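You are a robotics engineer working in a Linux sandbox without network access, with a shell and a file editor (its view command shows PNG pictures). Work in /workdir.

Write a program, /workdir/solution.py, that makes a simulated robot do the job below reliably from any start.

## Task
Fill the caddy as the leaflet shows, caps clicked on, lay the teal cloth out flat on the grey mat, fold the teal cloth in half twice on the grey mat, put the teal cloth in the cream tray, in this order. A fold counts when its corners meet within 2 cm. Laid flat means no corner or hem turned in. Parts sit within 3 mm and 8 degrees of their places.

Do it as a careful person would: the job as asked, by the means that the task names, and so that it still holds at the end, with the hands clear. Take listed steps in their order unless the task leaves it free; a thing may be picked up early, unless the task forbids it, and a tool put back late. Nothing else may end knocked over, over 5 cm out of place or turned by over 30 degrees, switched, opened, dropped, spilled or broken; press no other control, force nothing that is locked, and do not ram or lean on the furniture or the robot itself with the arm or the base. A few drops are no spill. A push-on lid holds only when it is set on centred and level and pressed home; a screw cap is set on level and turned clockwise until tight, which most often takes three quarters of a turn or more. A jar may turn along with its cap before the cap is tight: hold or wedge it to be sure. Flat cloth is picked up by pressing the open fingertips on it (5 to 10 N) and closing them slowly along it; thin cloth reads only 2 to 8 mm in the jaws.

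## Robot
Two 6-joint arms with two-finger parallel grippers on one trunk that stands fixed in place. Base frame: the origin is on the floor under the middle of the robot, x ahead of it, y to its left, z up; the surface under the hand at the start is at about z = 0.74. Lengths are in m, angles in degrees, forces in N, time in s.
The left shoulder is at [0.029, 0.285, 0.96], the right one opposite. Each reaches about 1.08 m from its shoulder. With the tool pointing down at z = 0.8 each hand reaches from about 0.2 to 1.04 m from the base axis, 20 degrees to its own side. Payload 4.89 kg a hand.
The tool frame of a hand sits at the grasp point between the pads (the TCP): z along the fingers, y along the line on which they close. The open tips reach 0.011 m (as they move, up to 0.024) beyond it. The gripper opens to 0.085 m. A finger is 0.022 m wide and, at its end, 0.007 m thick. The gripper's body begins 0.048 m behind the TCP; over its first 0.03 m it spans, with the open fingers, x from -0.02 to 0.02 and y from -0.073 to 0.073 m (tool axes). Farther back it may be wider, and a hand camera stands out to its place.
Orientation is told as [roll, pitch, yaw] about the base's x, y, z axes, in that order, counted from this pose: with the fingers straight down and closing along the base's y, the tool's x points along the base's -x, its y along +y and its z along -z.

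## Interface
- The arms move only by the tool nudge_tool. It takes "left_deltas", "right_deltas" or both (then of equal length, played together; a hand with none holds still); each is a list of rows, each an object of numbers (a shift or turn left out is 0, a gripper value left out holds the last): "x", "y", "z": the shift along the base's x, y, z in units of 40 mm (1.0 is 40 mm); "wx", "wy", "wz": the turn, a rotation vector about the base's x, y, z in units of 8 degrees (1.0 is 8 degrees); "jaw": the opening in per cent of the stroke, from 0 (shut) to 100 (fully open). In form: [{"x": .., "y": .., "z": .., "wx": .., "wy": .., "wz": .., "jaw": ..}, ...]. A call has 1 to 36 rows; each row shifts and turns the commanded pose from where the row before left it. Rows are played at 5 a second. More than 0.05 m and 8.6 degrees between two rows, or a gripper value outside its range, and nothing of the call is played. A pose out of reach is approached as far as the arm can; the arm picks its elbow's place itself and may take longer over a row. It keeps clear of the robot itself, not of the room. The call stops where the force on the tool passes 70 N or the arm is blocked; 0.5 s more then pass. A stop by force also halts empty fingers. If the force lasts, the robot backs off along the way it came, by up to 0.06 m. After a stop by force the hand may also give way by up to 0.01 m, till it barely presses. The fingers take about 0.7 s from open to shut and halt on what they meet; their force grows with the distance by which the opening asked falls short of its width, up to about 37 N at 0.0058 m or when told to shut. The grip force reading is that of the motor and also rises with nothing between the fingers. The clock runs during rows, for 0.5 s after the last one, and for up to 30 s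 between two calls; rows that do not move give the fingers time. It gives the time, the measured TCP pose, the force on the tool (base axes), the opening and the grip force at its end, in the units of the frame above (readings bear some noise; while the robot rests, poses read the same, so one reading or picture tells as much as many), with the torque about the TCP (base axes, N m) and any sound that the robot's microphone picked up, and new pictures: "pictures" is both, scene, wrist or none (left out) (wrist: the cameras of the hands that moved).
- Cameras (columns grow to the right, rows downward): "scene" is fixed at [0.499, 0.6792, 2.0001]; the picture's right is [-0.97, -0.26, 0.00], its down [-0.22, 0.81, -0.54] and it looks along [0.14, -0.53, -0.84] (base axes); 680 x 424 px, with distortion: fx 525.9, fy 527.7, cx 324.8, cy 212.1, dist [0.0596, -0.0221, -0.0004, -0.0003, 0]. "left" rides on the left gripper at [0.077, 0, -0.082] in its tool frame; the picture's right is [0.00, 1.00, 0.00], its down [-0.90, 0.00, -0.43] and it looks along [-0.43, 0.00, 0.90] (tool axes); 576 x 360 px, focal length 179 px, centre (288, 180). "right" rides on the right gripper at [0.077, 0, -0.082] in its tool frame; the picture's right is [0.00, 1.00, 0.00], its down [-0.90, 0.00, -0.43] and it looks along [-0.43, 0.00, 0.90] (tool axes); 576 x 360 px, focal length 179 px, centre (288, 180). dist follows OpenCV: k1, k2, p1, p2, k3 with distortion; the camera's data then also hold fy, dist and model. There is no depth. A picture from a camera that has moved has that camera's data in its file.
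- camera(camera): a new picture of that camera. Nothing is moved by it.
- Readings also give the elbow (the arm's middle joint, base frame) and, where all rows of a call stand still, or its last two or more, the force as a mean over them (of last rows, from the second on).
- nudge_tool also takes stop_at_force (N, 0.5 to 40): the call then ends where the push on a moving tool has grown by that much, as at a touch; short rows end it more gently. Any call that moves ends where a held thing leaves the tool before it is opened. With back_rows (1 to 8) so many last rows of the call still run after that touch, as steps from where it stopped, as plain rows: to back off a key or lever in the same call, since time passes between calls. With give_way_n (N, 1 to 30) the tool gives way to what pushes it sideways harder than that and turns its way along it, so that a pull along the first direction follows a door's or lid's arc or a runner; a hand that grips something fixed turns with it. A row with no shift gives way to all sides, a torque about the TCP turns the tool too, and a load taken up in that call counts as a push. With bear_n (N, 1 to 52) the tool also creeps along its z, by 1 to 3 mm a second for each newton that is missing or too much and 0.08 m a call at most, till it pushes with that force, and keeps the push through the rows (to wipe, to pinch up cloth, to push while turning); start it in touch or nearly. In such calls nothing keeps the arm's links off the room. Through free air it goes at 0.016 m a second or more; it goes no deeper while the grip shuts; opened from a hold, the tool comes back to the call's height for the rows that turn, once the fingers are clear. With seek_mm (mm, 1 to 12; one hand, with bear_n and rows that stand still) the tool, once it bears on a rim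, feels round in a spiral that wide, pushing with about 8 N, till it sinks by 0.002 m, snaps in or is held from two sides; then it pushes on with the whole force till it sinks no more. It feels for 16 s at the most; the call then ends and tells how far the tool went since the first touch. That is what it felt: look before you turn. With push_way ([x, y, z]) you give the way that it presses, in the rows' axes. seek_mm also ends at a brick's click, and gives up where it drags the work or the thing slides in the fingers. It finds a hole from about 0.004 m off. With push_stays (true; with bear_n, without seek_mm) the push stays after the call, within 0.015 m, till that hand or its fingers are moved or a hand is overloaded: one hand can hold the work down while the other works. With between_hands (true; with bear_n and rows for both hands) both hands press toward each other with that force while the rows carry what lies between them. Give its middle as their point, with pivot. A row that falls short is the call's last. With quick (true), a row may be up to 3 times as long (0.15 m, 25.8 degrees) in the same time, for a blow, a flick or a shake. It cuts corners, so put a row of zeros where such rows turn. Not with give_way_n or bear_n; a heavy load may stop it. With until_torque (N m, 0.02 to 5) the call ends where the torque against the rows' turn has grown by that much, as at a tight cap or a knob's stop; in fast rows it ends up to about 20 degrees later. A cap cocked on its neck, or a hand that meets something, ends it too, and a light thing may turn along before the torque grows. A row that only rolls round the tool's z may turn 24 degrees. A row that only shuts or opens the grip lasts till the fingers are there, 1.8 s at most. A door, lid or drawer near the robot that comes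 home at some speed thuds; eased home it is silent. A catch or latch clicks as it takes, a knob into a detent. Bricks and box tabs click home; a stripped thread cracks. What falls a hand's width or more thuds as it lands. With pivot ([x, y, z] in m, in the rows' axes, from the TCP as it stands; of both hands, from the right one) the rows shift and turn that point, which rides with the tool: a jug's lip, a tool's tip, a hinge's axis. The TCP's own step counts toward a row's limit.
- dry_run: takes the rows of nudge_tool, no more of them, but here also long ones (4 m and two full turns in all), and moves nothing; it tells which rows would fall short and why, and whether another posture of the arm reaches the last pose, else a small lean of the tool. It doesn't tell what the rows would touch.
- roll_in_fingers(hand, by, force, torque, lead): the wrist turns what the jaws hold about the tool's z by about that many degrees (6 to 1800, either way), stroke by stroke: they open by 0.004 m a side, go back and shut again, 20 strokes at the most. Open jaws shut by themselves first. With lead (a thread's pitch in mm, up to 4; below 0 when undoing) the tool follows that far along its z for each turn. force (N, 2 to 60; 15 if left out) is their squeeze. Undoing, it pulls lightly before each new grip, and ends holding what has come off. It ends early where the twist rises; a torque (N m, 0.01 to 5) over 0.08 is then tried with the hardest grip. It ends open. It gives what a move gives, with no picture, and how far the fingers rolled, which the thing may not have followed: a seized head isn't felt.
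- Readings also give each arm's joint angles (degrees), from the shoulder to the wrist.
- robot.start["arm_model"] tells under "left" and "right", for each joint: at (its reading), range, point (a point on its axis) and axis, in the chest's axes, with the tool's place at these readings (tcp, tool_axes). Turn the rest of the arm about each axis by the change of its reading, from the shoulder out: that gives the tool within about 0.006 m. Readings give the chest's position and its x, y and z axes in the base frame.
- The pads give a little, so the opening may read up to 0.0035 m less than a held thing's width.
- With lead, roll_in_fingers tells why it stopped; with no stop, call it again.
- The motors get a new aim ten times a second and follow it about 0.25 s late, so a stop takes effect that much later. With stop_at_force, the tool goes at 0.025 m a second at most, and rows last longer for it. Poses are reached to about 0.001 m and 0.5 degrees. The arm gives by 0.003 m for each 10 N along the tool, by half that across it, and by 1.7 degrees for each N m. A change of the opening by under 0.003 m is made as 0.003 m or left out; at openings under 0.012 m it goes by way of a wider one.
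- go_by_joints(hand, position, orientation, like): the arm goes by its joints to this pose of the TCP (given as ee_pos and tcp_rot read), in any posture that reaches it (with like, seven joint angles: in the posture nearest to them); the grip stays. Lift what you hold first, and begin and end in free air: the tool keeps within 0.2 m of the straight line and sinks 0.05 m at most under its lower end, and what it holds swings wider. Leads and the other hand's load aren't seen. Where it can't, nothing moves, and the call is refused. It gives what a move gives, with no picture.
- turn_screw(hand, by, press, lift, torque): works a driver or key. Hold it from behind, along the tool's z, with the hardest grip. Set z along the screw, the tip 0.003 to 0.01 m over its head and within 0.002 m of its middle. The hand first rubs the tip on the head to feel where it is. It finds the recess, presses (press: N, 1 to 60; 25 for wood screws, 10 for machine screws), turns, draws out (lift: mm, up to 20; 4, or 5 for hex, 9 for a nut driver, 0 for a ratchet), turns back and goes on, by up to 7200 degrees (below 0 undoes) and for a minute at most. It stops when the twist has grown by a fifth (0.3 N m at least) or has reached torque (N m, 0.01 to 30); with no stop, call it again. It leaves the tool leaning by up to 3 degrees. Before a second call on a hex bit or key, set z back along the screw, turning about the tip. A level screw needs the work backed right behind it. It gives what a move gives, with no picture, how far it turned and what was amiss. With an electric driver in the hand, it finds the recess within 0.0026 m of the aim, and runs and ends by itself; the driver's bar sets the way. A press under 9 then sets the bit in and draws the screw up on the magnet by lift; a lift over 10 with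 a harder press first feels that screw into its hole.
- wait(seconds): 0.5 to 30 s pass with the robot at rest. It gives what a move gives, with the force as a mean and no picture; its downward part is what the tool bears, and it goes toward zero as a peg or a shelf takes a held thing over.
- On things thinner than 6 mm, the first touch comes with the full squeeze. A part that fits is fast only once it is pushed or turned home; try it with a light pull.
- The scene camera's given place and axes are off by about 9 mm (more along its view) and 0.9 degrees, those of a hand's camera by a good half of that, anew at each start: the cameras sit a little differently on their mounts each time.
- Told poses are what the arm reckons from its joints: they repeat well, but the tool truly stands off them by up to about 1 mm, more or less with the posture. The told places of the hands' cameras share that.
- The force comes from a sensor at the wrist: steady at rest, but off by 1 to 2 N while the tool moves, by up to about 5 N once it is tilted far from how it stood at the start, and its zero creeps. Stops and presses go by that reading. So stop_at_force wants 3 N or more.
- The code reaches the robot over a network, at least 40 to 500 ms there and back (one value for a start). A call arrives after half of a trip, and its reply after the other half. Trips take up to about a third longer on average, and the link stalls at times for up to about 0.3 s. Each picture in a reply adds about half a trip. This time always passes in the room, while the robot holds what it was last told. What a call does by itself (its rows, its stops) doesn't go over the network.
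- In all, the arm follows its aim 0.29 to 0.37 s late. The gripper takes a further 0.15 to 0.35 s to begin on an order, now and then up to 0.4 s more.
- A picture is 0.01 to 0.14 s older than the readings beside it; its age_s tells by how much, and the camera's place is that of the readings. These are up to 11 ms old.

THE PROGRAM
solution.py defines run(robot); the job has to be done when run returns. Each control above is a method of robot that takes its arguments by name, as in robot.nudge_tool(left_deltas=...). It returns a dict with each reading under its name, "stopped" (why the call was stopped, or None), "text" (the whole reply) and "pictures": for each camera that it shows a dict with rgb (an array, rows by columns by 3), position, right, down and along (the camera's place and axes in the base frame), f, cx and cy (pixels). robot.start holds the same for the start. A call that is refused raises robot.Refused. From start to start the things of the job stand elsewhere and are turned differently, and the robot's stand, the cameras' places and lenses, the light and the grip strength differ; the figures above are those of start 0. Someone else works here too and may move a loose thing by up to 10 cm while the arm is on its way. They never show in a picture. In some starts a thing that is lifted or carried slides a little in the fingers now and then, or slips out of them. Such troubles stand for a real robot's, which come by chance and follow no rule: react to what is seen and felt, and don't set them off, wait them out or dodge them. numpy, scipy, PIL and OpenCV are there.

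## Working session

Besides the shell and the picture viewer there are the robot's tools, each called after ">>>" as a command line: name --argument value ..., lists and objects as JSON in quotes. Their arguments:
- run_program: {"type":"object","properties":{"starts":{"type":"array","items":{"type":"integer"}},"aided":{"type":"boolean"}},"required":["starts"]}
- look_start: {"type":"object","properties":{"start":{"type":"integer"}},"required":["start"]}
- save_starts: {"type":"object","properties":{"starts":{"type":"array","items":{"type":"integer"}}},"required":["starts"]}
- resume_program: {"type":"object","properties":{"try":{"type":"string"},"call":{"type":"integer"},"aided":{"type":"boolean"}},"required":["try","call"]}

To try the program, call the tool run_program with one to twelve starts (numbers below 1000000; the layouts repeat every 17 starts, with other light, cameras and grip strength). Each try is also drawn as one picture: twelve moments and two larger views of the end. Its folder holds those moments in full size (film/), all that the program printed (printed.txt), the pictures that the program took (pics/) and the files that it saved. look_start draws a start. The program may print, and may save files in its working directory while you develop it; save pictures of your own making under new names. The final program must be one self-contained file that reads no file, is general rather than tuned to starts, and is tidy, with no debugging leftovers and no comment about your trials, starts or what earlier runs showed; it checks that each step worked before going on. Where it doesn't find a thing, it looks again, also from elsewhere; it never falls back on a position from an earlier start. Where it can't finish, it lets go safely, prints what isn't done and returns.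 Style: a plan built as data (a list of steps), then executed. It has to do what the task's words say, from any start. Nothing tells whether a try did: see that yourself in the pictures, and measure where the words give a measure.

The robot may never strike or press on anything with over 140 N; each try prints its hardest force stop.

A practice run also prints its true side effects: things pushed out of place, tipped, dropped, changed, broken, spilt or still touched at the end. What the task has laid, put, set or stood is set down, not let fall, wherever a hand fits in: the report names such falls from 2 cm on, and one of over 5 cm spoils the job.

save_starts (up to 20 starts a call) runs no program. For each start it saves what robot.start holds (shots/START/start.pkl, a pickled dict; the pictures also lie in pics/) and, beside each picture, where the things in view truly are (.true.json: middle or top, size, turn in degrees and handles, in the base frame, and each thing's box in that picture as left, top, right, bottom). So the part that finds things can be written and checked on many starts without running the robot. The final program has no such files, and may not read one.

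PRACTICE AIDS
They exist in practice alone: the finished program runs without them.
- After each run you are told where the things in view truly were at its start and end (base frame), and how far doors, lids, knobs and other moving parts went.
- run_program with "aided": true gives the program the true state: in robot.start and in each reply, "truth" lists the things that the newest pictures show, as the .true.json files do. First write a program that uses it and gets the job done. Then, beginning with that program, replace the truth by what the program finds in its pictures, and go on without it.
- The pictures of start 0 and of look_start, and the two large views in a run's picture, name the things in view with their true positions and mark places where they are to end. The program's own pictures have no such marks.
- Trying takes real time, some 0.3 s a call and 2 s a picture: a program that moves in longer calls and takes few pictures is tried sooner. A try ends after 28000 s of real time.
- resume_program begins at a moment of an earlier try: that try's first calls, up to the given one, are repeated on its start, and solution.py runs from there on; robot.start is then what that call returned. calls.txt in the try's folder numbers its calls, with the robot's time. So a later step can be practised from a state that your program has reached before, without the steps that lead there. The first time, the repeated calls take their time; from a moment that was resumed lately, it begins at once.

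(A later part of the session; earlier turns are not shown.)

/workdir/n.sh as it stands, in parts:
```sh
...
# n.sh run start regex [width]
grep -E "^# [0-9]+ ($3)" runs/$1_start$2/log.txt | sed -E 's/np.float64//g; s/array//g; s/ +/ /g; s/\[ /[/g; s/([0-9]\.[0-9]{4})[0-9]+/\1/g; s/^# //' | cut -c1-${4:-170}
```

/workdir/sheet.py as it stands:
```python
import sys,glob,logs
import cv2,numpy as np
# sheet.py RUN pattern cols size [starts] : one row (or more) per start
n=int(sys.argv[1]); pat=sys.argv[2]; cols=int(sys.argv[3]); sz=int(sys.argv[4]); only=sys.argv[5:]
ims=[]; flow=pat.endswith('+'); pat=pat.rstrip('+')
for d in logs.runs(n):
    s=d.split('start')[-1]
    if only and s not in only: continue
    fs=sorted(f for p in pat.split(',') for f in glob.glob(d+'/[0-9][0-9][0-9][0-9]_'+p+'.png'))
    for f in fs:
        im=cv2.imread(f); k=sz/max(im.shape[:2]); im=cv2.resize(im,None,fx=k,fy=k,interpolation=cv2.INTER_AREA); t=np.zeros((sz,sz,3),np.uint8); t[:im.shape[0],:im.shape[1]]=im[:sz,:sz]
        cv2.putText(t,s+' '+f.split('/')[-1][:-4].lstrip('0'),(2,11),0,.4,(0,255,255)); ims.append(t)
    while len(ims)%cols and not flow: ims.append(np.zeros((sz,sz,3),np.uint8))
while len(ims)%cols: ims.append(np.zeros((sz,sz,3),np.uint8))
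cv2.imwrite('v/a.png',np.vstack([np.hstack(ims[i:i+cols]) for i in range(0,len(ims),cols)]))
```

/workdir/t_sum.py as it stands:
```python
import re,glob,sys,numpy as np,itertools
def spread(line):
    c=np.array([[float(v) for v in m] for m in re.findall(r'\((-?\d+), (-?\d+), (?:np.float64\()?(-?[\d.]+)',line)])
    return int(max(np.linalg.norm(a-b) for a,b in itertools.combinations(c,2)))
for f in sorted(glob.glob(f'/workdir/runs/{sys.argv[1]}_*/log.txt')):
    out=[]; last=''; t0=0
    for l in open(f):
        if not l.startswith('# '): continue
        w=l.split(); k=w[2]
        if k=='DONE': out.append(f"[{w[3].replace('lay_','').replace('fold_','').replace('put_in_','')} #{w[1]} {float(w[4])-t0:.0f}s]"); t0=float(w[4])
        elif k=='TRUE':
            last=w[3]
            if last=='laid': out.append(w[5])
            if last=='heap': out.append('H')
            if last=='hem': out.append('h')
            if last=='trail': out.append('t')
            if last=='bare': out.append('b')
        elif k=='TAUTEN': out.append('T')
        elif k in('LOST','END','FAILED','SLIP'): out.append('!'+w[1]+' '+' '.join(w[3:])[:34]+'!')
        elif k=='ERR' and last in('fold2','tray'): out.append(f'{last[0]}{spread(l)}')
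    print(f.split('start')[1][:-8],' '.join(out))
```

>>> run_program --starts '[59,60,61,62,63,64,65,66,67,68,69,70]' --aided true

```text
start 59: the program ran to its end; ended at 582 s after 300 calls; force stops 0; side effects: sc cloth is still touched; picture: runs/048_start59/film.png
truly, at the start (base frame, m): screen spray bottle middle [0.785, -0.343, 0.782], turned -62.0 degrees; alcohol bottle middle [0.856, -0.514, 0.777], turned 78.0 degrees; lens polish bottle middle [0.647, -0.267, 0.773], turned -85.0 degrees; swab tube middle [0.712, -0.507, 0.767], turned 25.0 degrees; air blower middle [0.697, -0.333, 0.781], turned 85.0 degrees; lens brush middle [0.766, -0.425, 0.775], turned 35.0 degrees; cleaning putty pot middle [0.773, -0.256, 0.761], turned 165.0 degrees; blue bottle cap middle [0.628, -0.136, 0.75], turned -42.0 degrees; red bottle cap middle [0.638, -0.41, 0.75], turned -86.0 degrees; green bottle cap middle [0.777, -0.556, 0.75], turned 3.0 degrees; teal cloth middle [0.698, 0.256, 0.763], its own corners [[0.655, 0.339, 0.751], [0.707, 0.288, 0.741], [0.795, 0.211, 0.746], [0.652, 0.33, 0.761]], 21% lying open; grey mat top [0.833, 0.015, 0.742], turned -90.0 degrees; cream tray top [0.995, 0.371, 0.744], turned -91.0 degrees; cleaning caddy middle [0.916, -0.325, 0.75], turned -90.0 degrees
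truly, at the end (base frame, m): screen spray bottle middle [0.785, -0.343, 0.782], turned -62.0 degrees; alcohol bottle middle [0.856, -0.514, 0.777], turned 78.0 degrees; lens polish bottle middle [0.647, -0.267, 0.773], turned -85.0 degrees; swab tube middle [0.712, -0.507, 0.767], turned 25.0 degrees; air blower middle [0.697, -0.333, 0.781], turned 85.0 degrees; lens brush middle [0.766, -0.425, 0.775], turned 35.0 degrees; cleaning putty pot middle [0.773, -0.256, 0.761], turned 165.0 degrees; blue bottle cap middle [0.627, -0.136, 0.75], turned -40.0 degrees; red bottle cap middle [0.638, -0.41, 0.75], turned -86.0 degrees; green bottle cap middle [0.777, -0.556, 0.75], turned 3.0 degrees; teal cloth middle [0.662, 0.024, 0.743], its own corners [[0.588, -0.125, 0.735], [0.602, 0.149, 0.749], [0.779, 0.18, 0.743], [0.804, -0.114, 0.743]], 77% lying open; grey mat top [0.833, 0.015, 0.742], turned -90.0 degrees; cream tray top [0.995, 0.371, 0.744], turned -91.0 degrees; cleaning caddy middle [0.916, -0.325, 0.75], turned -90.0 degrees
real 1471

start 60: the program ran to its end; ended at 577 s after 295 calls; force stops 0; side effects: none; picture: runs/048_start60/film.png
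truly, at the start (base frame, m): screen spray bottle middle [0.751, -0.271, 0.782], turned -121.0 degrees; alcohol bottle middle [0.712, -0.367, 0.777], turned 155.0 degrees; lens polish bottle middle [0.605, -0.204, 0.773], turned 103.0 degrees; swab tube middle [0.634, -0.461, 0.767], turned 117.0 degrees; air blower middle [0.829, -0.5, 0.781], turned 37.0 degrees; lens brush middle [0.622, -0.34, 0.775], turned 50.0 degrees; cleaning putty pot middle [0.659, -0.265, 0.761], turned -142.0 degrees; blue bottle cap middle [0.733, -0.207, 0.75], turned 71.0 degrees; red bottle cap middle [0.677, -0.196, 0.75], turned -13.0 degrees; green bottle cap middle [0.776, -0.368, 0.75], turned -93.0 degrees; teal cloth middle [0.647, 0.339, 0.765], its own corners [[0.576, 0.415, 0.757], [0.645, 0.383, 0.741], [0.709, 0.347, 0.741], [0.615, 0.407, 0.779]], 17% lying open; grey mat top [0.783, 0.065, 0.742], turned -90.0 degrees; cream tray top [0.999, 0.407, 0.744], turned -116.0 degrees; cleaning caddy middle [0.866, -0.275, 0.75], turned -90.0 degrees
truly, at the end (base frame, m): screen spray bottle middle [0.751, -0.271, 0.782], turned -121.0 degrees; alcohol bottle middle [0.712, -0.367, 0.777], turned 155.0 degrees; lens polish bottle middle [0.605, -0.204, 0.773], turned 103.0 degrees; swab tube middle [0.634, -0.461, 0.767], turned 117.0 degrees; air blower middle [0.829, -0.5, 0.781], turned 37.0 degrees; lens brush middle [0.622, -0.34, 0.775], turned 50.0 degrees; cleaning putty pot middle [0.659, -0.265, 0.761], turned -142.0 degrees; blue bottle cap middle [0.733, -0.207, 0.75], turned 71.0 degrees; red bottle cap middle [0.677, -0.196, 0.75], turned -13.0 degrees; green bottle cap middle [0.776, -0.368, 0.75], turned -93.0 degrees; teal cloth middle [0.762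, 0.063, 0.743], its own corners [[0.614, -0.082, 0.743], [0.616, 0.209, 0.749], [0.908, 0.202, 0.743], [0.891, -0.067, 0.743]], 98% lying open; grey mat top [0.783, 0.065, 0.742], turned -90.0 degrees; cream tray top [0.999, 0.407, 0.744], turned -116.0 degrees; leaflet middle [1.086, -0.177, 0.873], turned -100.0 degrees; cleaning caddy middle [0.866, -0.275, 0.75], turned -90.0 degrees; cream tray middle [0.999, 0.407, 0.751], turned -116.0 degrees
real 1264

start 61: the program ran to its end; ended at 570 s after 263 calls; force stops 0; side effects: sc cloth is still touched; picture: runs/048_start61/film.png
truly, at the start (base frame, m): screen spray bottle middle [0.743, -0.486, 0.782], turned 3.0 degrees; alcohol bottle middle [0.676, -0.164, 0.777], turned -158.0 degrees; lens polish bottle middle [0.702, -0.321, 0.773], turned 51.0 degrees; swab tube middle [0.689, -0.421, 0.767], turned 135.0 degrees; air blower middle [0.522, -0.279, 0.781], turned -37.0 degrees; lens brush middle [0.606, -0.316, 0.775], turned 105.0 degrees; cleaning putty pot middle [0.595, -0.215, 0.761], turned -142.0 degrees; blue bottle cap middle [0.598, -0.396, 0.75], turned -140.0 degrees; red bottle cap middle [0.542, -0.376, 0.75], turned 25.0 degrees; green bottle cap middle [0.581, -0.151, 0.75], turned -156.0 degrees; teal cloth middle [0.611, 0.397, 0.763], its own corners [[0.53, 0.443, 0.763], [0.61, 0.407, 0.741], [0.709, 0.412, 0.744], [0.563, 0.445, 0.756]], 20% lying open; grey mat top [0.733, 0.065, 0.742], turned -90.0 degrees; cream tray top [0.98, 0.382, 0.744], turned -105.0 degrees; cleaning caddy middle [0.816, -0.275, 0.75], turned -90.0 degrees
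truly, at the end (base frame, m): screen spray bottle middle [0.743, -0.486, 0.782], turned 3.0 degrees; alcohol bottle middle [0.676, -0.164, 0.777], turned -158.0 degrees; swab tube middle [0.689, -0.421, 0.767], turned 135.0 degrees; air blower middle [0.522, -0.279, 0.781], turned -37.0 degrees; lens brush middle [0.606, -0.316, 0.775], turned 105.0 degrees; cleaning putty pot middle [0.595, -0.215, 0.761], turned -142.0 degrees; blue bottle cap middle [0.598, -0.396, 0.75], turned -140.0 degrees; red bottle cap middle [0.542, -0.376, 0.75], turned 25.0 degrees; green bottle cap middle [0.581, -0.151, 0.75], turned -156.0 degrees; teal cloth middle [0.629, 0.023, 0.772], its own corners [[0.569, 0.181, 0.746], [0.641, 0.053, 0.746], [0.651, -0.158, 0.8], [0.601, 0.006, 0.743]], 24% lying open; grey mat top [0.733, 0.065, 0.742], turned -90.0 degrees; cream tray top [0.98, 0.382, 0.744], turned -105.0 degrees; cleaning caddy middle [0.816, -0.275, 0.75], turned -90.0 degrees; cream tray middle [0.98, 0.382, 0.751], turned -105.0 degrees; leaflet middle [1.079, -0.158, 0.873], turned -90.0 degrees
real 1346

start 62: the program ran to its end; ended at 563 s after 277 calls; force stops 0; side effects: sc cloth is still touched; picture: runs/048_start62/film.png
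truly, at the start (base frame, m): screen spray bottle middle [0.7, -0.586, 0.782], turned -35.0 degrees; alcohol bottle middle [0.651, -0.313, 0.777], turned 171.0 degrees; lens polish bottle middle [0.716, -0.273, 0.773], turned -83.0 degrees; swab tube middle [0.742, -0.363, 0.767], turned -75.0 degrees; air blower middle [0.689, -0.46, 0.781], turned -130.0 degrees; lens brush middle [0.581, -0.341, 0.775], turned -168.0 degrees; cleaning putty pot middle [0.6, -0.249, 0.761], turned -60.0 degrees; blue bottle cap middle [0.681, -0.382, 0.75], turned 131.0 degrees; red bottle cap middle [0.637, -0.562, 0.75], turned -72.0 degrees; green bottle cap middle [0.745, -0.528, 0.75], turned 98.0 degrees; teal cloth middle [0.676, 0.227, 0.757], its own corners [[0.62, 0.321, 0.756], [0.665, 0.268, 0.741], [0.751, 0.184, 0.741], [0.668, 0.302, 0.758]], 26% lying open; grey mat top [0.783, -0.035, 0.742], turned -90.0 degrees; cream tray top [0.943, 0.332, 0.744], turned -80.0 degrees; cleaning caddy middle [0.866, -0.375, 0.75], turned -90.0 degrees; cream tray middle [0.943, 0.332, 0.751], turned -80.0 degrees
truly, at the end (base frame, m): screen spray bottle middle [0.7, -0.586, 0.782], turned -35.0 degrees; alcohol bottle middle [0.651, -0.313, 0.777], turned 171.0 degrees; lens polish bottle middle [0.716, -0.273, 0.773], turned -83.0 degrees; swab tube middle [0.742, -0.363, 0.767], turned -75.0 degrees; air blower middle [0.689, -0.46, 0.781], turned -130.0 degrees; lens brush middle [0.581, -0.341, 0.775], turned -168.0 degrees; cleaning putty pot middle [0.6, -0.249, 0.761], turned -60.0 degrees; blue bottle cap middle [0.681, -0.382, 0.75], turned 131.0 degrees; red bottle cap middle [0.637, -0.562, 0.75], turned -72.0 degrees; green bottle cap middle [0.745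, -0.528, 0.75], turned 98.0 degrees; teal cloth middle [0.621, -0.036, 0.738], its own corners [[0.515, 0.108, 0.724], [0.746, 0.092, 0.743], [0.758, -0.182, 0.743], [0.557, -0.158, 0.67]], 82% lying open; grey mat top [0.783, -0.035, 0.742], turned -90.0 degrees; cream tray top [0.943, 0.332, 0.744], turned -80.0 degrees; cleaning caddy middle [0.866, -0.375, 0.75], turned -90.0 degrees
real 1313

start 63: the program ran to its end; ended at 389 s after 208 calls; force stops 0; side effects: sc brush on the floor; sc cloth is still touched; picture: runs/048_start63/film.png
truly, at the start (base frame, m): screen spray bottle middle [0.728, -0.409, 0.782], turned 172.0 degrees; alcohol bottle middle [0.74, -0.166, 0.777], turned -139.0 degrees; lens polish bottle middle [0.574, -0.242, 0.773], turned -117.0 degrees; swab tube middle [0.606, -0.501, 0.767], turned -85.0 degrees; air blower middle [0.876, -0.454, 0.781], turned -71.0 degrees; lens brush middle [0.579, -0.025, 0.775], turned 119.0 degrees; cleaning putty pot middle [0.631, -0.217, 0.761], turned 17.0 degrees; blue bottle cap middle [0.642, -0.291, 0.75], turned -170.0 degrees; red bottle cap middle [0.665, -0.375, 0.75], turned 179.0 degrees; green bottle cap middle [0.711, -0.305, 0.75], turned 47.0 degrees; teal cloth middle [0.636, 0.337, 0.758], its own corners [[0.553, 0.402, 0.742], [0.619, 0.356, 0.741], [0.725, 0.313, 0.741], [0.572, 0.396, 0.756]], 21% lying open; grey mat top [0.783, 0.065, 0.742], turned -90.0 degrees; cream tray top [0.974, 0.402, 0.744], turned -107.0 degrees; cleaning caddy middle [0.866, -0.275, 0.75], turned -90.0 degrees
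truly, at the end (base frame, m): screen spray bottle middle [0.728, -0.409, 0.782], turned 172.0 degrees; alcohol bottle middle [0.74, -0.166, 0.777], turned -139.0 degrees; lens polish bottle middle [0.574, -0.242, 0.773], turned -117.0 degrees; air blower middle [0.876, -0.454, 0.781], turned -71.0 degrees; cleaning putty pot middle [0.631, -0.217, 0.761], turned 17.0 degrees; blue bottle cap middle [0.642, -0.291, 0.75], turned -170.0 degrees; red bottle cap middle [0.665, -0.375, 0.75], turned 179.0 degrees; green bottle cap middle [0.711, -0.305, 0.75], turned 47.0 degrees; teal cloth middle [0.762, 0.073, 0.746], its own corners [[0.685, -0.051, 0.749], [0.907, 0.079, 0.755], [0.915, 0.069, 0.746], [0.689, -0.058, 0.749]], 49% lying open; grey mat top [0.783, 0.065, 0.742], turned -90.0 degrees; cream tray top [0.974, 0.402, 0.744], turned -107.0 degrees; cleaning caddy middle [0.866, -0.275, 0.75], turned -90.0 degrees; leaflet middle [1.077, -0.188, 0.873], turned -101.0 degrees; cream tray middle [0.974, 0.402, 0.751], turned -107.0 degrees
real 935

start 64: the program ran to its end; ended at 428 s after 217 calls; force stops 0; side effects: none; picture: runs/048_start64/film.png
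truly, at the start (base frame, m): screen spray bottle middle [0.668, -0.242, 0.782], turned 90.0 degrees; alcohol bottle middle [0.757, -0.372, 0.777], turned -80.0 degrees; lens polish bottle middle [0.649, -0.372, 0.773], turned 21.0 degrees; swab tube middle [0.741, -0.273, 0.767], turned 17.0 degrees; air blower middle [0.659, -0.438, 0.781], turned 119.0 degrees; lens brush middle [0.601, -0.247, 0.775], turned -73.0 degrees; cleaning putty pot middle [0.728, -0.201, 0.761], turned 1.0 degrees; blue bottle cap middle [0.745, -0.474, 0.75], turned -136.0 degrees; red bottle cap middle [0.67, -0.522, 0.75], turned 97.0 degrees; green bottle cap middle [0.631, -0.297, 0.75], turned 46.0 degrees; teal cloth middle [0.683, 0.37, 0.763], its own corners [[0.605, 0.44, 0.754], [0.67, 0.414, 0.741], [0.772, 0.302, 0.741], [0.664, 0.441, 0.759]], 16% lying open; grey mat top [0.783, 0.015, 0.742], turned -90.0 degrees; cream tray top [0.915, 0.338, 0.744], turned -91.0 degrees; cream tray middle [0.915, 0.338, 0.751], turned -91.0 degrees; cleaning caddy middle [0.866, -0.325, 0.75], turned -90.0 degrees
truly, at the end (base frame, m): screen spray bottle middle [0.668, -0.242, 0.782], turned 90.0 degrees; alcohol bottle middle [0.757, -0.372, 0.777], turned -80.0 degrees; lens polish bottle middle [0.649, -0.372, 0.773], turned 21.0 degrees; swab tube middle [0.741, -0.273, 0.767], turned 17.0 degrees; air blower middle [0.659, -0.438, 0.781], turned 119.0 degrees; lens brush middle [0.601, -0.247, 0.775], turned -73.0 degrees; cleaning putty pot middle [0.728, -0.201, 0.761], turned 1.0 degrees; blue bottle cap middle [0.745, -0.474, 0.75], turned -136.0 degrees; red bottle cap middle [0.67, -0.522, 0.75], turned 97.0 degrees; green bottle cap middle [0.631, -0.297,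 0.75], turned 46.0 degrees; teal cloth middle [0.729, 0.104, 0.76], its own corners [[0.723, 0.169, 0.743], [0.713, 0.158, 0.754], [0.7, 0.189, 0.743], [0.714, 0.198, 0.743]], 19% lying open; grey mat top [0.783, 0.015, 0.742], turned -90.0 degrees; cream tray top [0.915, 0.338, 0.744], turned -91.0 degrees; cleaning caddy middle [0.866, -0.325, 0.75], turned -90.0 degrees; cream tray middle [0.915, 0.338, 0.751], turned -91.0 degrees; leaflet middle [1.1, -0.182, 0.873], turned -96.0 degrees
real 995

start 65: the program ran to its end; ended at 654 s after 296 calls; force stops 0; side effects: none; picture: runs/048_start65/film.png
truly, at the start (base frame, m): screen spray bottle middle [0.678, -0.398, 0.782], turned -91.0 degrees; alcohol bottle middle [0.641, -0.214, 0.777], turned 58.0 degrees; lens polish bottle middle [0.583, -0.369, 0.773], turned 125.0 degrees; swab tube middle [0.714, -0.17, 0.767], turned 82.0 degrees; air blower middle [0.656, -0.485, 0.781], turned -39.0 degrees; lens brush middle [0.665, -0.163, 0.775], turned 32.0 degrees; cleaning putty pot middle [0.524, -0.178, 0.761], turned -19.0 degrees; blue bottle cap middle [0.711, -0.317, 0.75], turned 133.0 degrees; red bottle cap middle [0.552, -0.25, 0.75], turned -120.0 degrees; green bottle cap middle [0.581, -0.181, 0.75], turned 171.0 degrees; teal cloth middle [0.605, 0.377, 0.768], its own corners [[0.522, 0.433, 0.754], [0.606, 0.398, 0.741], [0.68, 0.398, 0.741], [0.551, 0.403, 0.77]], 18% lying open; grey mat top [0.733, 0.065, 0.742], turned -90.0 degrees; cream tray top [0.879, 0.391, 0.744], turned -88.0 degrees; cream tray middle [0.879, 0.391, 0.751], turned -88.0 degrees; cleaning caddy middle [0.816, -0.275, 0.75], turned -90.0 degrees
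truly, at the end (base frame, m): screen spray bottle middle [0.678, -0.398, 0.782], turned -91.0 degrees; alcohol bottle middle [0.641, -0.214, 0.777], turned 58.0 degrees; lens polish bottle middle [0.583, -0.369, 0.773], turned 125.0 degrees; swab tube middle [0.714, -0.17, 0.767], turned 82.0 degrees; air blower middle [0.656, -0.485, 0.781], turned -39.0 degrees; lens brush middle [0.665, -0.163, 0.775], turned 32.0 degrees; cleaning putty pot middle [0.524, -0.178, 0.761], turned -19.0 degrees; blue bottle cap middle [0.711, -0.317, 0.75], turned 133.0 degrees; red bottle cap middle [0.552, -0.25, 0.75], turned -120.0 degrees; green bottle cap middle [0.581, -0.181, 0.75], turned 171.0 degrees; teal cloth middle [0.874, 0.361, 0.749], its own corners [[0.955, 0.308, 0.758], [0.941, 0.291, 0.762], [0.944, 0.291, 0.746], [0.942, 0.294, 0.745]], 26% lying open; grey mat top [0.733, 0.065, 0.742], turned -90.0 degrees; cream tray top [0.879, 0.391, 0.744], turned -88.0 degrees; cream tray middle [0.879, 0.391, 0.751], turned -88.0 degrees; cleaning caddy middle [0.816, -0.275, 0.75], turned -90.0 degrees
real 1460

start 66: the program ran to its end; ended at 443 s after 250 calls; force stops 0; side effects: sc cloth is still touched; picture: runs/048_start66/film.png
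truly, at the start (base frame, m): screen spray bottle middle [0.516, -0.259, 0.782], turned 153.0 degrees; alcohol bottle middle [0.475, -0.084, 0.777], turned 68.0 degrees; lens polish bottle middle [0.594, -0.261, 0.773], turned -44.0 degrees; swab tube middle [0.649, -0.192, 0.767], turned 93.0 degrees; air blower middle [0.717, -0.451, 0.781], turned -179.0 degrees; lens brush middle [0.558, -0.411, 0.775], turned -10.0 degrees; cleaning putty pot middle [0.575, -0.472, 0.761], turned 35.0 degrees; blue bottle cap middle [0.665, -0.3, 0.75], turned 0.0 degrees; red bottle cap middle [0.572, -0.205, 0.75], turned -3.0 degrees; green bottle cap middle [0.584, -0.162, 0.75], turned -105.0 degrees; teal cloth middle [0.571, 0.354, 0.757], its own corners [[0.522, 0.441, 0.771], [0.562, 0.385, 0.741], [0.692, 0.29, 0.747], [0.561, 0.446, 0.745]], 28% lying open; grey mat top [0.683, 0.065, 0.742], turned -90.0 degrees; cream tray top [0.846, 0.427, 0.744], turned -86.0 degrees; cleaning caddy middle [0.766, -0.275, 0.75], turned -90.0 degrees; cream tray middle [0.846, 0.427, 0.751], turned -86.0 degrees
truly, at the end (base frame, m): screen spray bottle middle [0.516, -0.259, 0.782], turned 153.0 degrees; alcohol bottle middle [0.457, -0.095, 0.777], turned 104.0 degrees; lens polish bottle middle [0.594, -0.261, 0.773], turned -44.0 degrees; swab tube middle [0.649, -0.192, 0.767], turned 93.0 degrees; air blower middle [0.717, -0.451, 0.781], turned -179.0 degrees; lens brush middle [0.558, -0.411, 0.775], turned -10.0 degrees; blue bottle cap middle [0.665, -0.3, 0.75], turned 0.0 degrees; red bottle cap middle [0.572, -0.205, 0.75], turned -3.0 degrees; green bottle cap middle [0.584, -0.162, 0.75], turned -105.0 degrees; teal cloth middle [0.663, 0.073, 0.746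], its own corners [[0.586, -0.053, 0.749], [0.807, 0.081, 0.752], [0.815, 0.071, 0.743], [0.593, -0.054, 0.751]], 49% lying open; grey mat top [0.683, 0.065, 0.742], turned -90.0 degrees; cream tray top [0.846, 0.427, 0.744], turned -86.0 degrees; cleaning caddy middle [0.766, -0.275, 0.75], turned -90.0 degrees; leaflet middle [1.011, -0.03, 0.873], turned -93.0 degrees; cream tray middle [0.846, 0.427, 0.751], turned -86.0 degrees
real 1070

start 67: the program ran to its end; ended at 580 s after 293 calls; force stops 0; side effects: sc cloth is still touched; picture: runs/048_start67/film.png
truly, at the start (base frame, m): screen spray bottle middle [0.4, -0.202, 0.782], turned 111.0 degrees; alcohol bottle middle [0.39, -0.542, 0.777], turned 146.0 degrees; lens polish bottle middle [0.33, -0.411, 0.773], turned -72.0 degrees; swab tube middle [0.537, -0.507, 0.767], turned 158.0 degrees; air blower middle [0.447, -0.273, 0.781], turned 55.0 degrees; lens brush middle [0.607, -0.514, 0.775], turned -146.0 degrees; cleaning putty pot middle [0.455, -0.348, 0.761], turned -37.0 degrees; blue bottle cap middle [0.315, -0.317, 0.75], turned 83.0 degrees; red bottle cap middle [0.287, -0.209, 0.75], turned -22.0 degrees; green bottle cap middle [0.336, -0.254, 0.75], turned -61.0 degrees; teal cloth middle [0.345, 0.333, 0.761], its own corners [[0.3, 0.419, 0.748], [0.362, 0.371, 0.741], [0.435, 0.283, 0.745], [0.291, 0.372, 0.749]], 20% lying open; grey mat top [0.483, 0.015, 0.742], turned -90.0 degrees; cream tray top [0.646, 0.337, 0.744], turned -107.0 degrees; cleaning caddy middle [0.566, -0.325, 0.75], turned -90.0 degrees; cream tray middle [0.646, 0.337, 0.751], turned -107.0 degrees; leaflet middle [0.808, -0.093, 0.873], turned -87.0 degrees
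truly, at the end (base frame, m): screen spray bottle middle [0.4, -0.203, 0.782], turned 111.0 degrees; alcohol bottle middle [0.39, -0.542, 0.777], turned 146.0 degrees; swab tube middle [0.537, -0.507, 0.767], turned 158.0 degrees; air blower middle [0.447, -0.273, 0.781], turned 55.0 degrees; lens brush middle [0.607, -0.514, 0.775], turned -146.0 degrees; cleaning putty pot middle [0.455, -0.348, 0.761], turned -37.0 degrees; red bottle cap middle [0.287, -0.209, 0.75], turned -22.0 degrees; green bottle cap middle [0.336, -0.254, 0.75], turned -61.0 degrees; teal cloth middle [0.324, 0.0, 0.741], its own corners [[0.247, -0.139, 0.688], [0.477, -0.127, 0.752], [0.435, 0.143, 0.764], [0.247, 0.123, 0.747]], 80% lying open; grey mat top [0.483, 0.015, 0.742], turned -90.0 degrees; cream tray top [0.646, 0.337, 0.744], turned -107.0 degrees; cleaning caddy middle [0.566, -0.325, 0.75], turned -90.0 degrees
real 1357

start 68: the program ran to its end; ended at 488 s after 281 calls; force stops 0; side effects: none; picture: runs/048_start68/film.png
truly, at the start (base frame, m): screen spray bottle middle [0.654, -0.381, 0.782], turned 124.0 degrees; alcohol bottle middle [0.73, -0.501, 0.777], turned -164.0 degrees; lens polish bottle middle [0.801, -0.609, 0.773], turned 133.0 degrees; swab tube middle [0.616, -0.478, 0.767], turned 176.0 degrees; air blower middle [0.594, -0.42, 0.781], turned 178.0 degrees; lens brush middle [0.623, -0.571, 0.775], turned 166.0 degrees; cleaning putty pot middle [0.713, -0.3, 0.761], turned -2.0 degrees; blue bottle cap middle [0.676, -0.571, 0.75], turned -111.0 degrees; red bottle cap middle [0.653, -0.275, 0.75], turned -124.0 degrees; green bottle cap middle [0.721, -0.375, 0.75], turned 146.0 degrees; teal cloth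 middle [0.644, 0.278, 0.756], its own corners [[0.587, 0.367, 0.769], [0.637, 0.315, 0.741], [0.737, 0.243, 0.741], [0.649, 0.371, 0.741]], 27% lying open; grey mat top [0.783, -0.035, 0.742], turned -90.0 degrees; cream tray top [0.931, 0.306, 0.744], turned -95.0 degrees; cleaning caddy middle [0.866, -0.375, 0.75], turned -90.0 degrees
truly, at the end (base frame, m): screen spray bottle middle [0.654, -0.381, 0.782], turned 124.0 degrees; alcohol bottle middle [0.73, -0.501, 0.777], turned -164.0 degrees; lens polish bottle middle [0.801, -0.609, 0.773], turned 133.0 degrees; swab tube middle [0.616, -0.478, 0.767], turned 176.0 degrees; air blower middle [0.594, -0.42, 0.781], turned 178.0 degrees; lens brush middle [0.623, -0.571, 0.775], turned 166.0 degrees; cleaning putty pot middle [0.713, -0.3, 0.761], turned -2.0 degrees; blue bottle cap middle [0.676, -0.571, 0.75], turned -111.0 degrees; red bottle cap middle [0.653, -0.275, 0.75], turned -124.0 degrees; green bottle cap middle [0.721, -0.375, 0.75], turned 146.0 degrees; teal cloth middle [0.917, 0.271, 0.749], its own corners [[0.84, 0.216, 0.745], [0.839, 0.212, 0.748], [0.837, 0.213, 0.752], [0.841, 0.219, 0.753]], 25% lying open; grey mat top [0.783, -0.035, 0.742], turned -90.0 degrees; cream tray top [0.931, 0.305, 0.744], turned -95.0 degrees; cream tray middle [0.931, 0.305, 0.751], turned -95.0 degrees; cleaning caddy middle [0.866, -0.375, 0.75], turned -90.0 degrees
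real 1103

start 69: the program ran to its end; ended at 476 s after 261 calls; force stops 0; side effects: sc cloth is still touched; picture: runs/048_start69/film.png
truly, at the start (base frame, m): screen spray bottle middle [0.72, -0.309, 0.782], turned -141.0 degrees; alcohol bottle middle [0.753, -0.386, 0.777], turned 63.0 degrees; lens polish bottle middle [0.852, -0.616, 0.773], turned -88.0 degrees; swab tube middle [0.757, -0.55, 0.767], turned -73.0 degrees; air blower middle [0.771, -0.476, 0.781], turned 169.0 degrees; lens brush middle [0.827, -0.537, 0.775], turned 104.0 degrees; cleaning putty pot middle [0.821, -0.338, 0.761], turned -85.0 degrees; blue bottle cap middle [0.785, -0.614, 0.75], turned -25.0 degrees; red bottle cap middle [0.691, -0.569, 0.75], turned -149.0 degrees; green bottle cap middle [0.668, -0.312, 0.75], turned 175.0 degrees; teal cloth middle [0.767, 0.227, 0.765], its own corners [[0.713, 0.31, 0.766], [0.773, 0.249, 0.741], [0.869, 0.161, 0.745], [0.732, 0.288, 0.782]], 20% lying open; grey mat top [0.883, -0.085, 0.742], turned -90.0 degrees; cream tray top [1.049, 0.277, 0.744], turned -101.0 degrees
truly, at the end (base frame, m): screen spray bottle middle [0.72, -0.309, 0.782], turned -141.0 degrees; alcohol bottle middle [0.753, -0.386, 0.777], turned 63.0 degrees; lens polish bottle middle [0.852, -0.616, 0.773], turned -88.0 degrees; swab tube middle [0.757, -0.55, 0.767], turned -73.0 degrees; air blower middle [0.771, -0.476, 0.781], turned 169.0 degrees; lens brush middle [0.827, -0.537, 0.775], turned 104.0 degrees; blue bottle cap middle [0.785, -0.614, 0.75], turned -25.0 degrees; green bottle cap middle [0.668, -0.312, 0.75], turned 175.0 degrees; teal cloth middle [0.87, -0.093, 0.747], its own corners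 [[1.013, -0.101, 0.748], [1.018, -0.103, 0.743], [0.821, 0.044, 0.747], [0.813, 0.031, 0.758]], 47% lying open; grey mat top [0.883, -0.085, 0.742], turned -90.0 degrees; cream tray top [1.049, 0.277, 0.744], turned -101.0 degrees; cleaning caddy middle [0.966, -0.425, 0.75], turned -90.0 degrees; leaflet middle [1.209, -0.146, 0.873], turned -88.0 degrees; cream tray middle [1.049, 0.277, 0.751], turned -101.0 degrees
real 1151

start 70: the program ran to its end; ended at 535 s after 278 calls; force stops 0; side effects: sc cloth is still touched; picture: runs/048_start70/film.png
truly, at the start (base frame, m): screen spray bottle middle [0.646, -0.407, 0.782], turned -18.0 degrees; alcohol bottle middle [0.717, -0.392, 0.777], turned 152.0 degrees; lens polish bottle middle [0.716, -0.291, 0.773], turned -61.0 degrees; swab tube middle [0.741, -0.191, 0.767], turned 85.0 degrees; air blower middle [0.65, -0.312, 0.781], turned 30.0 degrees; lens brush middle [0.824, -0.183, 0.775], turned -124.0 degrees; cleaning putty pot middle [0.663, -0.192, 0.761], turned 73.0 degrees; blue bottle cap middle [0.902, -0.496, 0.75], turned -165.0 degrees; red bottle cap middle [0.752, -0.46, 0.75], turned 34.0 degrees; green bottle cap middle [0.803, -0.252, 0.75], turned -170.0 degrees; teal cloth middle [0.736, 0.402, 0.758], its own corners [[0.654, 0.459, 0.766], [0.722, 0.438, 0.741], [0.812, 0.331, 0.742], [0.713, 0.489, 0.744]], 23% lying open; grey mat top [0.833, 0.065, 0.742], turned -90.0 degrees; cream tray top [0.995, 0.4, 0.744], turned -98.0 degrees
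truly, at the end (base frame, m): lens polish bottle middle [0.716, -0.291, 0.773], turned -61.0 degrees; swab tube middle [0.741, -0.191, 0.767], turned 85.0 degrees; air blower middle [0.65, -0.312, 0.781], turned 30.0 degrees; lens brush middle [0.824, -0.183, 0.775], turned -124.0 degrees; cleaning putty pot middle [0.663, -0.192, 0.761], turned 73.0 degrees; blue bottle cap middle [0.902, -0.496, 0.75], turned -165.0 degrees; red bottle cap middle [0.752, -0.46, 0.75], turned 34.0 degrees; green bottle cap middle [0.803, -0.252, 0.75], turned -170.0 degrees; teal cloth middle [0.814, 0.068, 0.747], its own corners [[0.964, 0.065, 0.745], [0.956, 0.071, 0.748], [0.736, -0.06, 0.75], [0.74, -0.059, 0.749]], 47% lying open; grey mat top [0.833, 0.065, 0.742], turned -90.0 degrees; cream tray top [0.995, 0.4, 0.744], turned -98.0 degrees; cleaning caddy middle [0.916, -0.275, 0.75], turned -90.0 degrees; cream tray middle [0.995, 0.4, 0.751], turned -98.0 degrees; leaflet middle [1.16, -0.184, 0.873], turned -91.0 degrees
real 1380
```

```bash
cd /workdir; python3 t_sum.py 048; for s in $(seq 59 70); do echo == $s; grep -E "^# [0-9]+ (ERR|DONE (lay|fold|put|stro)|Trace)" runs/048_start$s/log.txt | sed -E 's/np.float64//g; s/[()]//g; s/, /,/g; s/^# [0-9]+ //; s/\.0//g; s/ERR //; s/DONE ([a-z_]+) .*/<\1>/' | awk '/<fold_once>/{f=1;next} f{printf "%s ", $0} f&&/</{print ""}' | cut -c1-400; done
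```

```text
59 0.21 H t t t 0.89 H t t t t t !300 TimeUp()!
60 0.17 H t t 0.79 h 1.0 T 1.0 h 1.0 T 1.0 h 1.0 T !295 TimeUp()!
61 0.2 H t t t t !109 the cloth slipped from the fingers! 0.18 H t t t t t !263 TimeUp()!
62 0.26 H t t t t t 0.98 T 0.96 h 0.96 h 0.95 h !277 TimeUp()!
63 0.21 H t t t 0.99 T 0.97 [flat #159 288s] [once #176 37s] b b !208 Lost("the cloth can't be pinched u!
64 0.16 H t 0.76 h 1.0 T 1.0 [flat #153 300s] [once #170 37s] b b b f41 !217 Lost('the second fold is askew')!
65 0.18 H t t t 0.87 h 1.0 T 0.99 [flat #199 443s] [once #216 45s] b b f15 [again #248 68s] [packet_closeups #258 24s] f15 f28 f33 f33 f35 f35 t33 [tray #287 54s] t23 [stroke_top #296 19s]
66 0.28 H t t 1.0 T 0.98 h 1.0 T 0.99 [flat #201 349s] [once #218 37s] b b !250 Lost("the cloth can't be pinched u!
67 0.2 H t t t t !212 the cloth doesn't hang open! 0.27 H t t !293 TimeUp()!
68 0.27 H t 0.83 h 1.0 T 0.99 [flat #153 279s] [once #170 37s] b b b b b f12 [again #233 101s] [packet_closeups #243 17s] f12 f12 f12 f12 f12 f10 t10 [tray #272 40s] t8 [stroke_top #281 14s]
69 0.2 H t t t t 0.98 T 0.98 [flat #209 378s] [once #226 37s] b b !261 Lost("the cloth can't be pinched u!
70 0.23 H t t 0.86 h !148 the hand doesn't get to the cloth! 0.86 h 0.99 T 0.98 [flat #218 417s] [once #235 38s] b b b !278 Lost("the cloth can't be pinched u!
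== 59
== 60
== 61
== 62
== 63
[0,-148,6,-3,142,14,3,149,4,0,-143,5] [-5,-146,8,-6,144,14,6,147,5,5,-146,9] 
== 64
[0,-148,1,-1,-146,5,-1,147,10,2,146,4] [5,-147,1,-4,-146,5,-6,146,12,5,147,6] [3,-147,1,-4,-147,6,-3,147,11,4,147,5] [10,-7,46,17,-16,39,-13,9,14,-14,15,32] [11,-9,1,1,-20,12,-13,10,1,1,20,1] 
== 65
[0,-146,12,-1,-145,4,1,148,3,0,143,4] [-4,-145,10,6,-147,5,4,147,6,-6,146,5] [-13,1,32,-13,-1,27,14,-3,26,11,3,31] [-1,3,15,-4,-1,10,-1,-2,2,5,1,1] <fold_again> 
[-1,3,15,-4,-1,10,-1,-2,2,5,1,1] [17,-8,11,-9,3,16,-7,2,2,-1,4,1] [14,-19,8,-6,7,16,-7,6,2,-1,5,1] [14,-19,8,-6,7,16,-7,6,2,-1,6,1] [15,-20,7,-6,8,14,-7,7,2,-1,6,1] [14,-21,12,-5,7,19,-7,7,4,-2,7,3] [20,-11,13,-8,4,18,-9,3,4,-4,5,3] <put_in_tray> 
[12,-9,16,-5,5,20,-5,2,4,-2,4,3] <stroke_top> 
== 66
[-2,-148,11,0,142,10,5,149,1,-4,-142,8] [-4,-146,7,-5,144,11,8,147,1,1,-144,9] 
== 67
== 68
[-1,-143,12,-2,-148,3,2,147,4,1,143,5] [-4,-144,11,5,-146,4,4,149,6,-4,142,5] [-5,-143,11,2,-148,4,4,147,5,-1,145,7] [-5,-145,11,4,-147,5,5,148,7,-4,144,7] [-4,-143,11,2,-149,4,5,146,4,-2,146,9] [20,-5,33,8,2,26,-15,2,26,-14,1,36] [4,-3,1,0,1,6,-4,3,8,0,-1,11] <fold_again> 
[4,-3,1,0,1,6,-4,3,8,0,-1,11] [5,-3,1,-2,1,6,-4,3,8,1,-1,10] [5,0,1,-2,-1,6,-5,1,8,2,0,10] [5,0,1,-3,0,6,-5,1,8,2,0,10] [5,0,1,-3,0,6,-5,0,8,2,0,10] [4,1,3,-4,-1,7,-4,1,10,4,0,10] [3,-1,3,-4,1,7,-3,3,10,4,-2,10] <put_in_tray> 
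[1,-1,3,-3,0,6,-2,2,10,4,-1,11] <stroke_top> 
== 69
[3,-143,8,2,-146,2,1,148,6,-6,141,19] [0,-142,8,6,-147,6,4,147,6,-10,142,18] 
== 70
[7,149,3,-9,141,5,3,-146,13,-1,-144,11] [7,145,2,-6,147,6,-1,-143,12,0,-148,12] [6,148,3,-5,144,6,-3,-147,13,2,-145,12] 
```

```bash
cd /workdir && for s in 63 64 65 66 68 69 70; do echo -n "$s: "; grep -E "^# [0-9]+ (gaps|DONE (lay|fold|put)|strip)" runs/048_start$s/log.txt | awk '/DONE fold_once/{f=1} f' | sed -E "s/[(){}',:]//g; s/^# [0-9]+ //; s/gaps //; s/left/L/; s/right/R/; s/DONE ([a-z_]+) .*/[\1]/; s/strip \[[^]]*\] //; s/ +/ /g; s/(\.[0-9])[0-9]{1,3} /\1 /g" | tr '\n' ' ' | cut -c1-420; echo; done; grep -E "^(19[0-9]|20[0-8]) " runs/048_start63/log.txt | cut -c1-215; python3 sheet.py 48 'bare,f2,fold2,cu,tray+' 8 195 64 65 68
```

```text
63: [fold_once] -59.8 bared [2.5 0. 0.5 ] ends [6. 0.1875] -60.0 bared [9.1 7. 9.0192] ends [1.5 3.0625] L 0.0 26.5 R 0.0 10.8 L 0.0 0.0 L 0.0 0.0 

64: [fold_once] 60.0 bared [1.0 0.6 1.2692] ends [1.5 2. ] 59.9 bared [8.7 9.5 8.9615] ends [2. 2.] 60.1 bared [5.7 7. 6.4038] ends [2.5 0. ] L 0.0 44.2 R 0.0 34.4 R 0.0 0.1 

65: [fold_once] -59.6 bared [0. 0. 0.6538] ends [3.5 0.25] -60.1 bared [8.6 7.2 7.9808] ends [2.2 2.1875] L 0.0 2.7 R 0.0 4.0 [fold_again] L 0.0 27.7 [put_in_tray] 

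66: [fold_once] -59.1 bared [1.4 0. 0.3654] ends [5.8 0.625] -59.8 bared [8.8 8.5 9.9615] ends [3.6 5.1 ] L 0.0 1.3 R 0.0 6.2 L 0.0 24.0 L 0.0 24.2 

68: [fold_once] 60.4 bared [1.9 0. 0.8654] ends [1.9 4.5 ] 59.7 bared [11.1 9. 10.4615] ends [3.5 1.5] 60.2 bared [6.5 3.5 7.9038] ends [1.5 2.5 ] 60.0 bared [11. 10. 12.1154] ends [3.5 1.5] 60.5 bared [6.9 7.5 8.0769] ends [0.6 4.8125] L 0.0 6.3 R 0.0 0.1 R 0.0 7.2 [fold_again] L 0.0 23.8 [put_in_tray] 

69: [fold_once] 59.7 bared [1.0 0. 0.8462] ends [2. 1.5625] 59.6 bared [9.2 8.4 7.0192] ends [3.1 3. ] L 0.0 20.0 R 0.0 20.1 L 0.0 2.4 R 0.0 20.2 R 0.0 20.3 

70: [fold_once] -59.5 bared [11.4 4.5 1.2 ] ends [8.5 0.5] -59.6 bared [6.9 6.0 4.9038] ends [0.6 6.3125] -60.3 bared [7.4 8.5 9.5769] ends [4. 1.1875] L 0.0 0.1 R 0.0 33.0 L 0.0 27.0 L 0.0 0.0 

190 344.7 nudge shift<press_on  L [0.72, 0.1456, 0.7717] [-0.2, -29.9, -60.0] F[-0.8, -1.3, 0.7] g0.0464 0.2 R [0.7961, 0.0135, 0.7718] [-0.1, -30.0, 119.9] F[0.1, -1.0, -0.3] g0.046 0.0 
191 346.4 nudge press_on<pinch  L [0.7198, 0.1457, 0.7661] [0.0, -30.1, -60.1] F[-1.35, -1.17, 3.79] g0.0464 0.0 R [0.797, 0.0143, 0.7664] [-0.8, -30.1, 120.4] F[0.01, -0.76, 5.51] g0.0468 1.3 
192 349.6 nudge pinch<pinch_both  L [0.7189, 0.1465, 0.7683] [0.0, -30.3, -60.1] F[-4.5, -0.27, 8.77] g0.0123 2.1 R [0.7985, 0.0143, 0.7693] [-0.9, -30.1, 120.2] F[4.74, 1.39, 9.02] g0.0112 3.0 
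193 355.3 nudge set_gap<lift_grip  L [0.7194, 0.1465, 0.768] [0.1, -30.2, -60.1] F[-3.94, -0.42, 7.3] g0.0 26.4 R [0.7969, 0.014, 0.7687] [-0.1, -29.8, 119.7] F[1.5, 0.0, 8.67] g0.004 10.8 
194 356.8 nudge shift<lift_grip  L [0.7201, 0.1466, 0.7808] [0.1, -30.2, -60.1] F[-0.68, -1.52, -0.13] g0.0 26.5 R [0.796, 0.0134, 0.7794] [0.2, -29.7, 119.6] F[0.35, -0.93, -1.06] g0.004 10.8 
195 358.4 nudge fly<press_on  L [0.7203, 0.1444, 0.8008] [-0.1, -29.7, -60.0] F[-0.3, -1.6, 0.4] g0.0543 0.0 
196 359.9 nudge shift<press_on  L [0.7202, 0.1444, 0.771] [0.1, -30.2, -60.1] F[-1.1, -1.6, 1.0] g0.0543 0.0 
197 361.6 nudge press_on<pinch  L [0.7203, 0.1445, 0.7648] [0.0, -30.4, -60.1] F[-1.62, -1.22, 6.25] g0.0549 1.7 
198 364.2 nudge pinch<pinch_both  L [0.719, 0.145, 0.7683] [-0.2, -30.3, -60.0] F[-6.31, 0.36, 11.53] g0.0112 2.0 
199 369.9 nudge set_gap<lift_grip  L [0.7196, 0.1453, 0.7682] [0.3, -30.2, -60.3] F[-4.71, -0.72, 9.5] g0.0008 2.5 
200 371.0 nudge shift<lift_grip  L [0.7203, 0.1447, 0.7795] [0.3, -30.1, -60.2] F[-1.06, -1.4, 0.55] g0.0 0.1 stopped in row 4 (left hand): the held thing left the tool; the commanded pose is now the measured one
201 372.3 nudge shift<lift_grip  L [0.7195, 0.1455, 0.7841] [0.3, -30.1, -60.3] F[-0.92, -1.73, 0.03] g0.0 0.0 
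202 373.9 nudge fly<press_on  L [0.721, 0.1437, 0.7995] [0.3, -30.0, -60.2] F[-1.5, -1.2, 0.3] g0.0624 0.0 
203 375.4 nudge shift<press_on  L [0.7203, 0.1444, 0.7683] [-0.3, -30.2, -60.0] F[-1.2, -1.5, 1.3] g0.0624 0.2 
204 377.1 nudge press_on<pinch  L [0.7208, 0.1444, 0.763] [-0.2, -30.4, -60.1] F[-2.11, -1.34, 7.31] g0.0632 1.8 
205 380.3 nudge pinch<pinch_both  L [0.7211, 0.1459, 0.7683] [0.2, -29.9, -60.1] F[-4.29, 2.94, 14.17] g0.0108 0.3 
206 386.0 nudge set_gap<lift_grip  L [0.7212, 0.1458, 0.7681] [-0.1, -30.2, -60.0] F[-3.41, 3.43, 12.61] g0.0008 2.6 
207 387.2 nudge shift<lift_grip  L [0.7202, 0.1435, 0.7784] [-0.1, -30.1, -60.0] F[-1.09, -1.18, 0.02] g0.0 0.1 stopped in row 4 (left hand): the held thing left the tool; the commanded pose is now the measured one
208 388.5 nudge shift<lift_grip  L [0.721, 0.1461, 0.7834] [-0.1, -30.2, -60.0] F[-1.21, -1.05, 0.0] g0.0 0.0 
```

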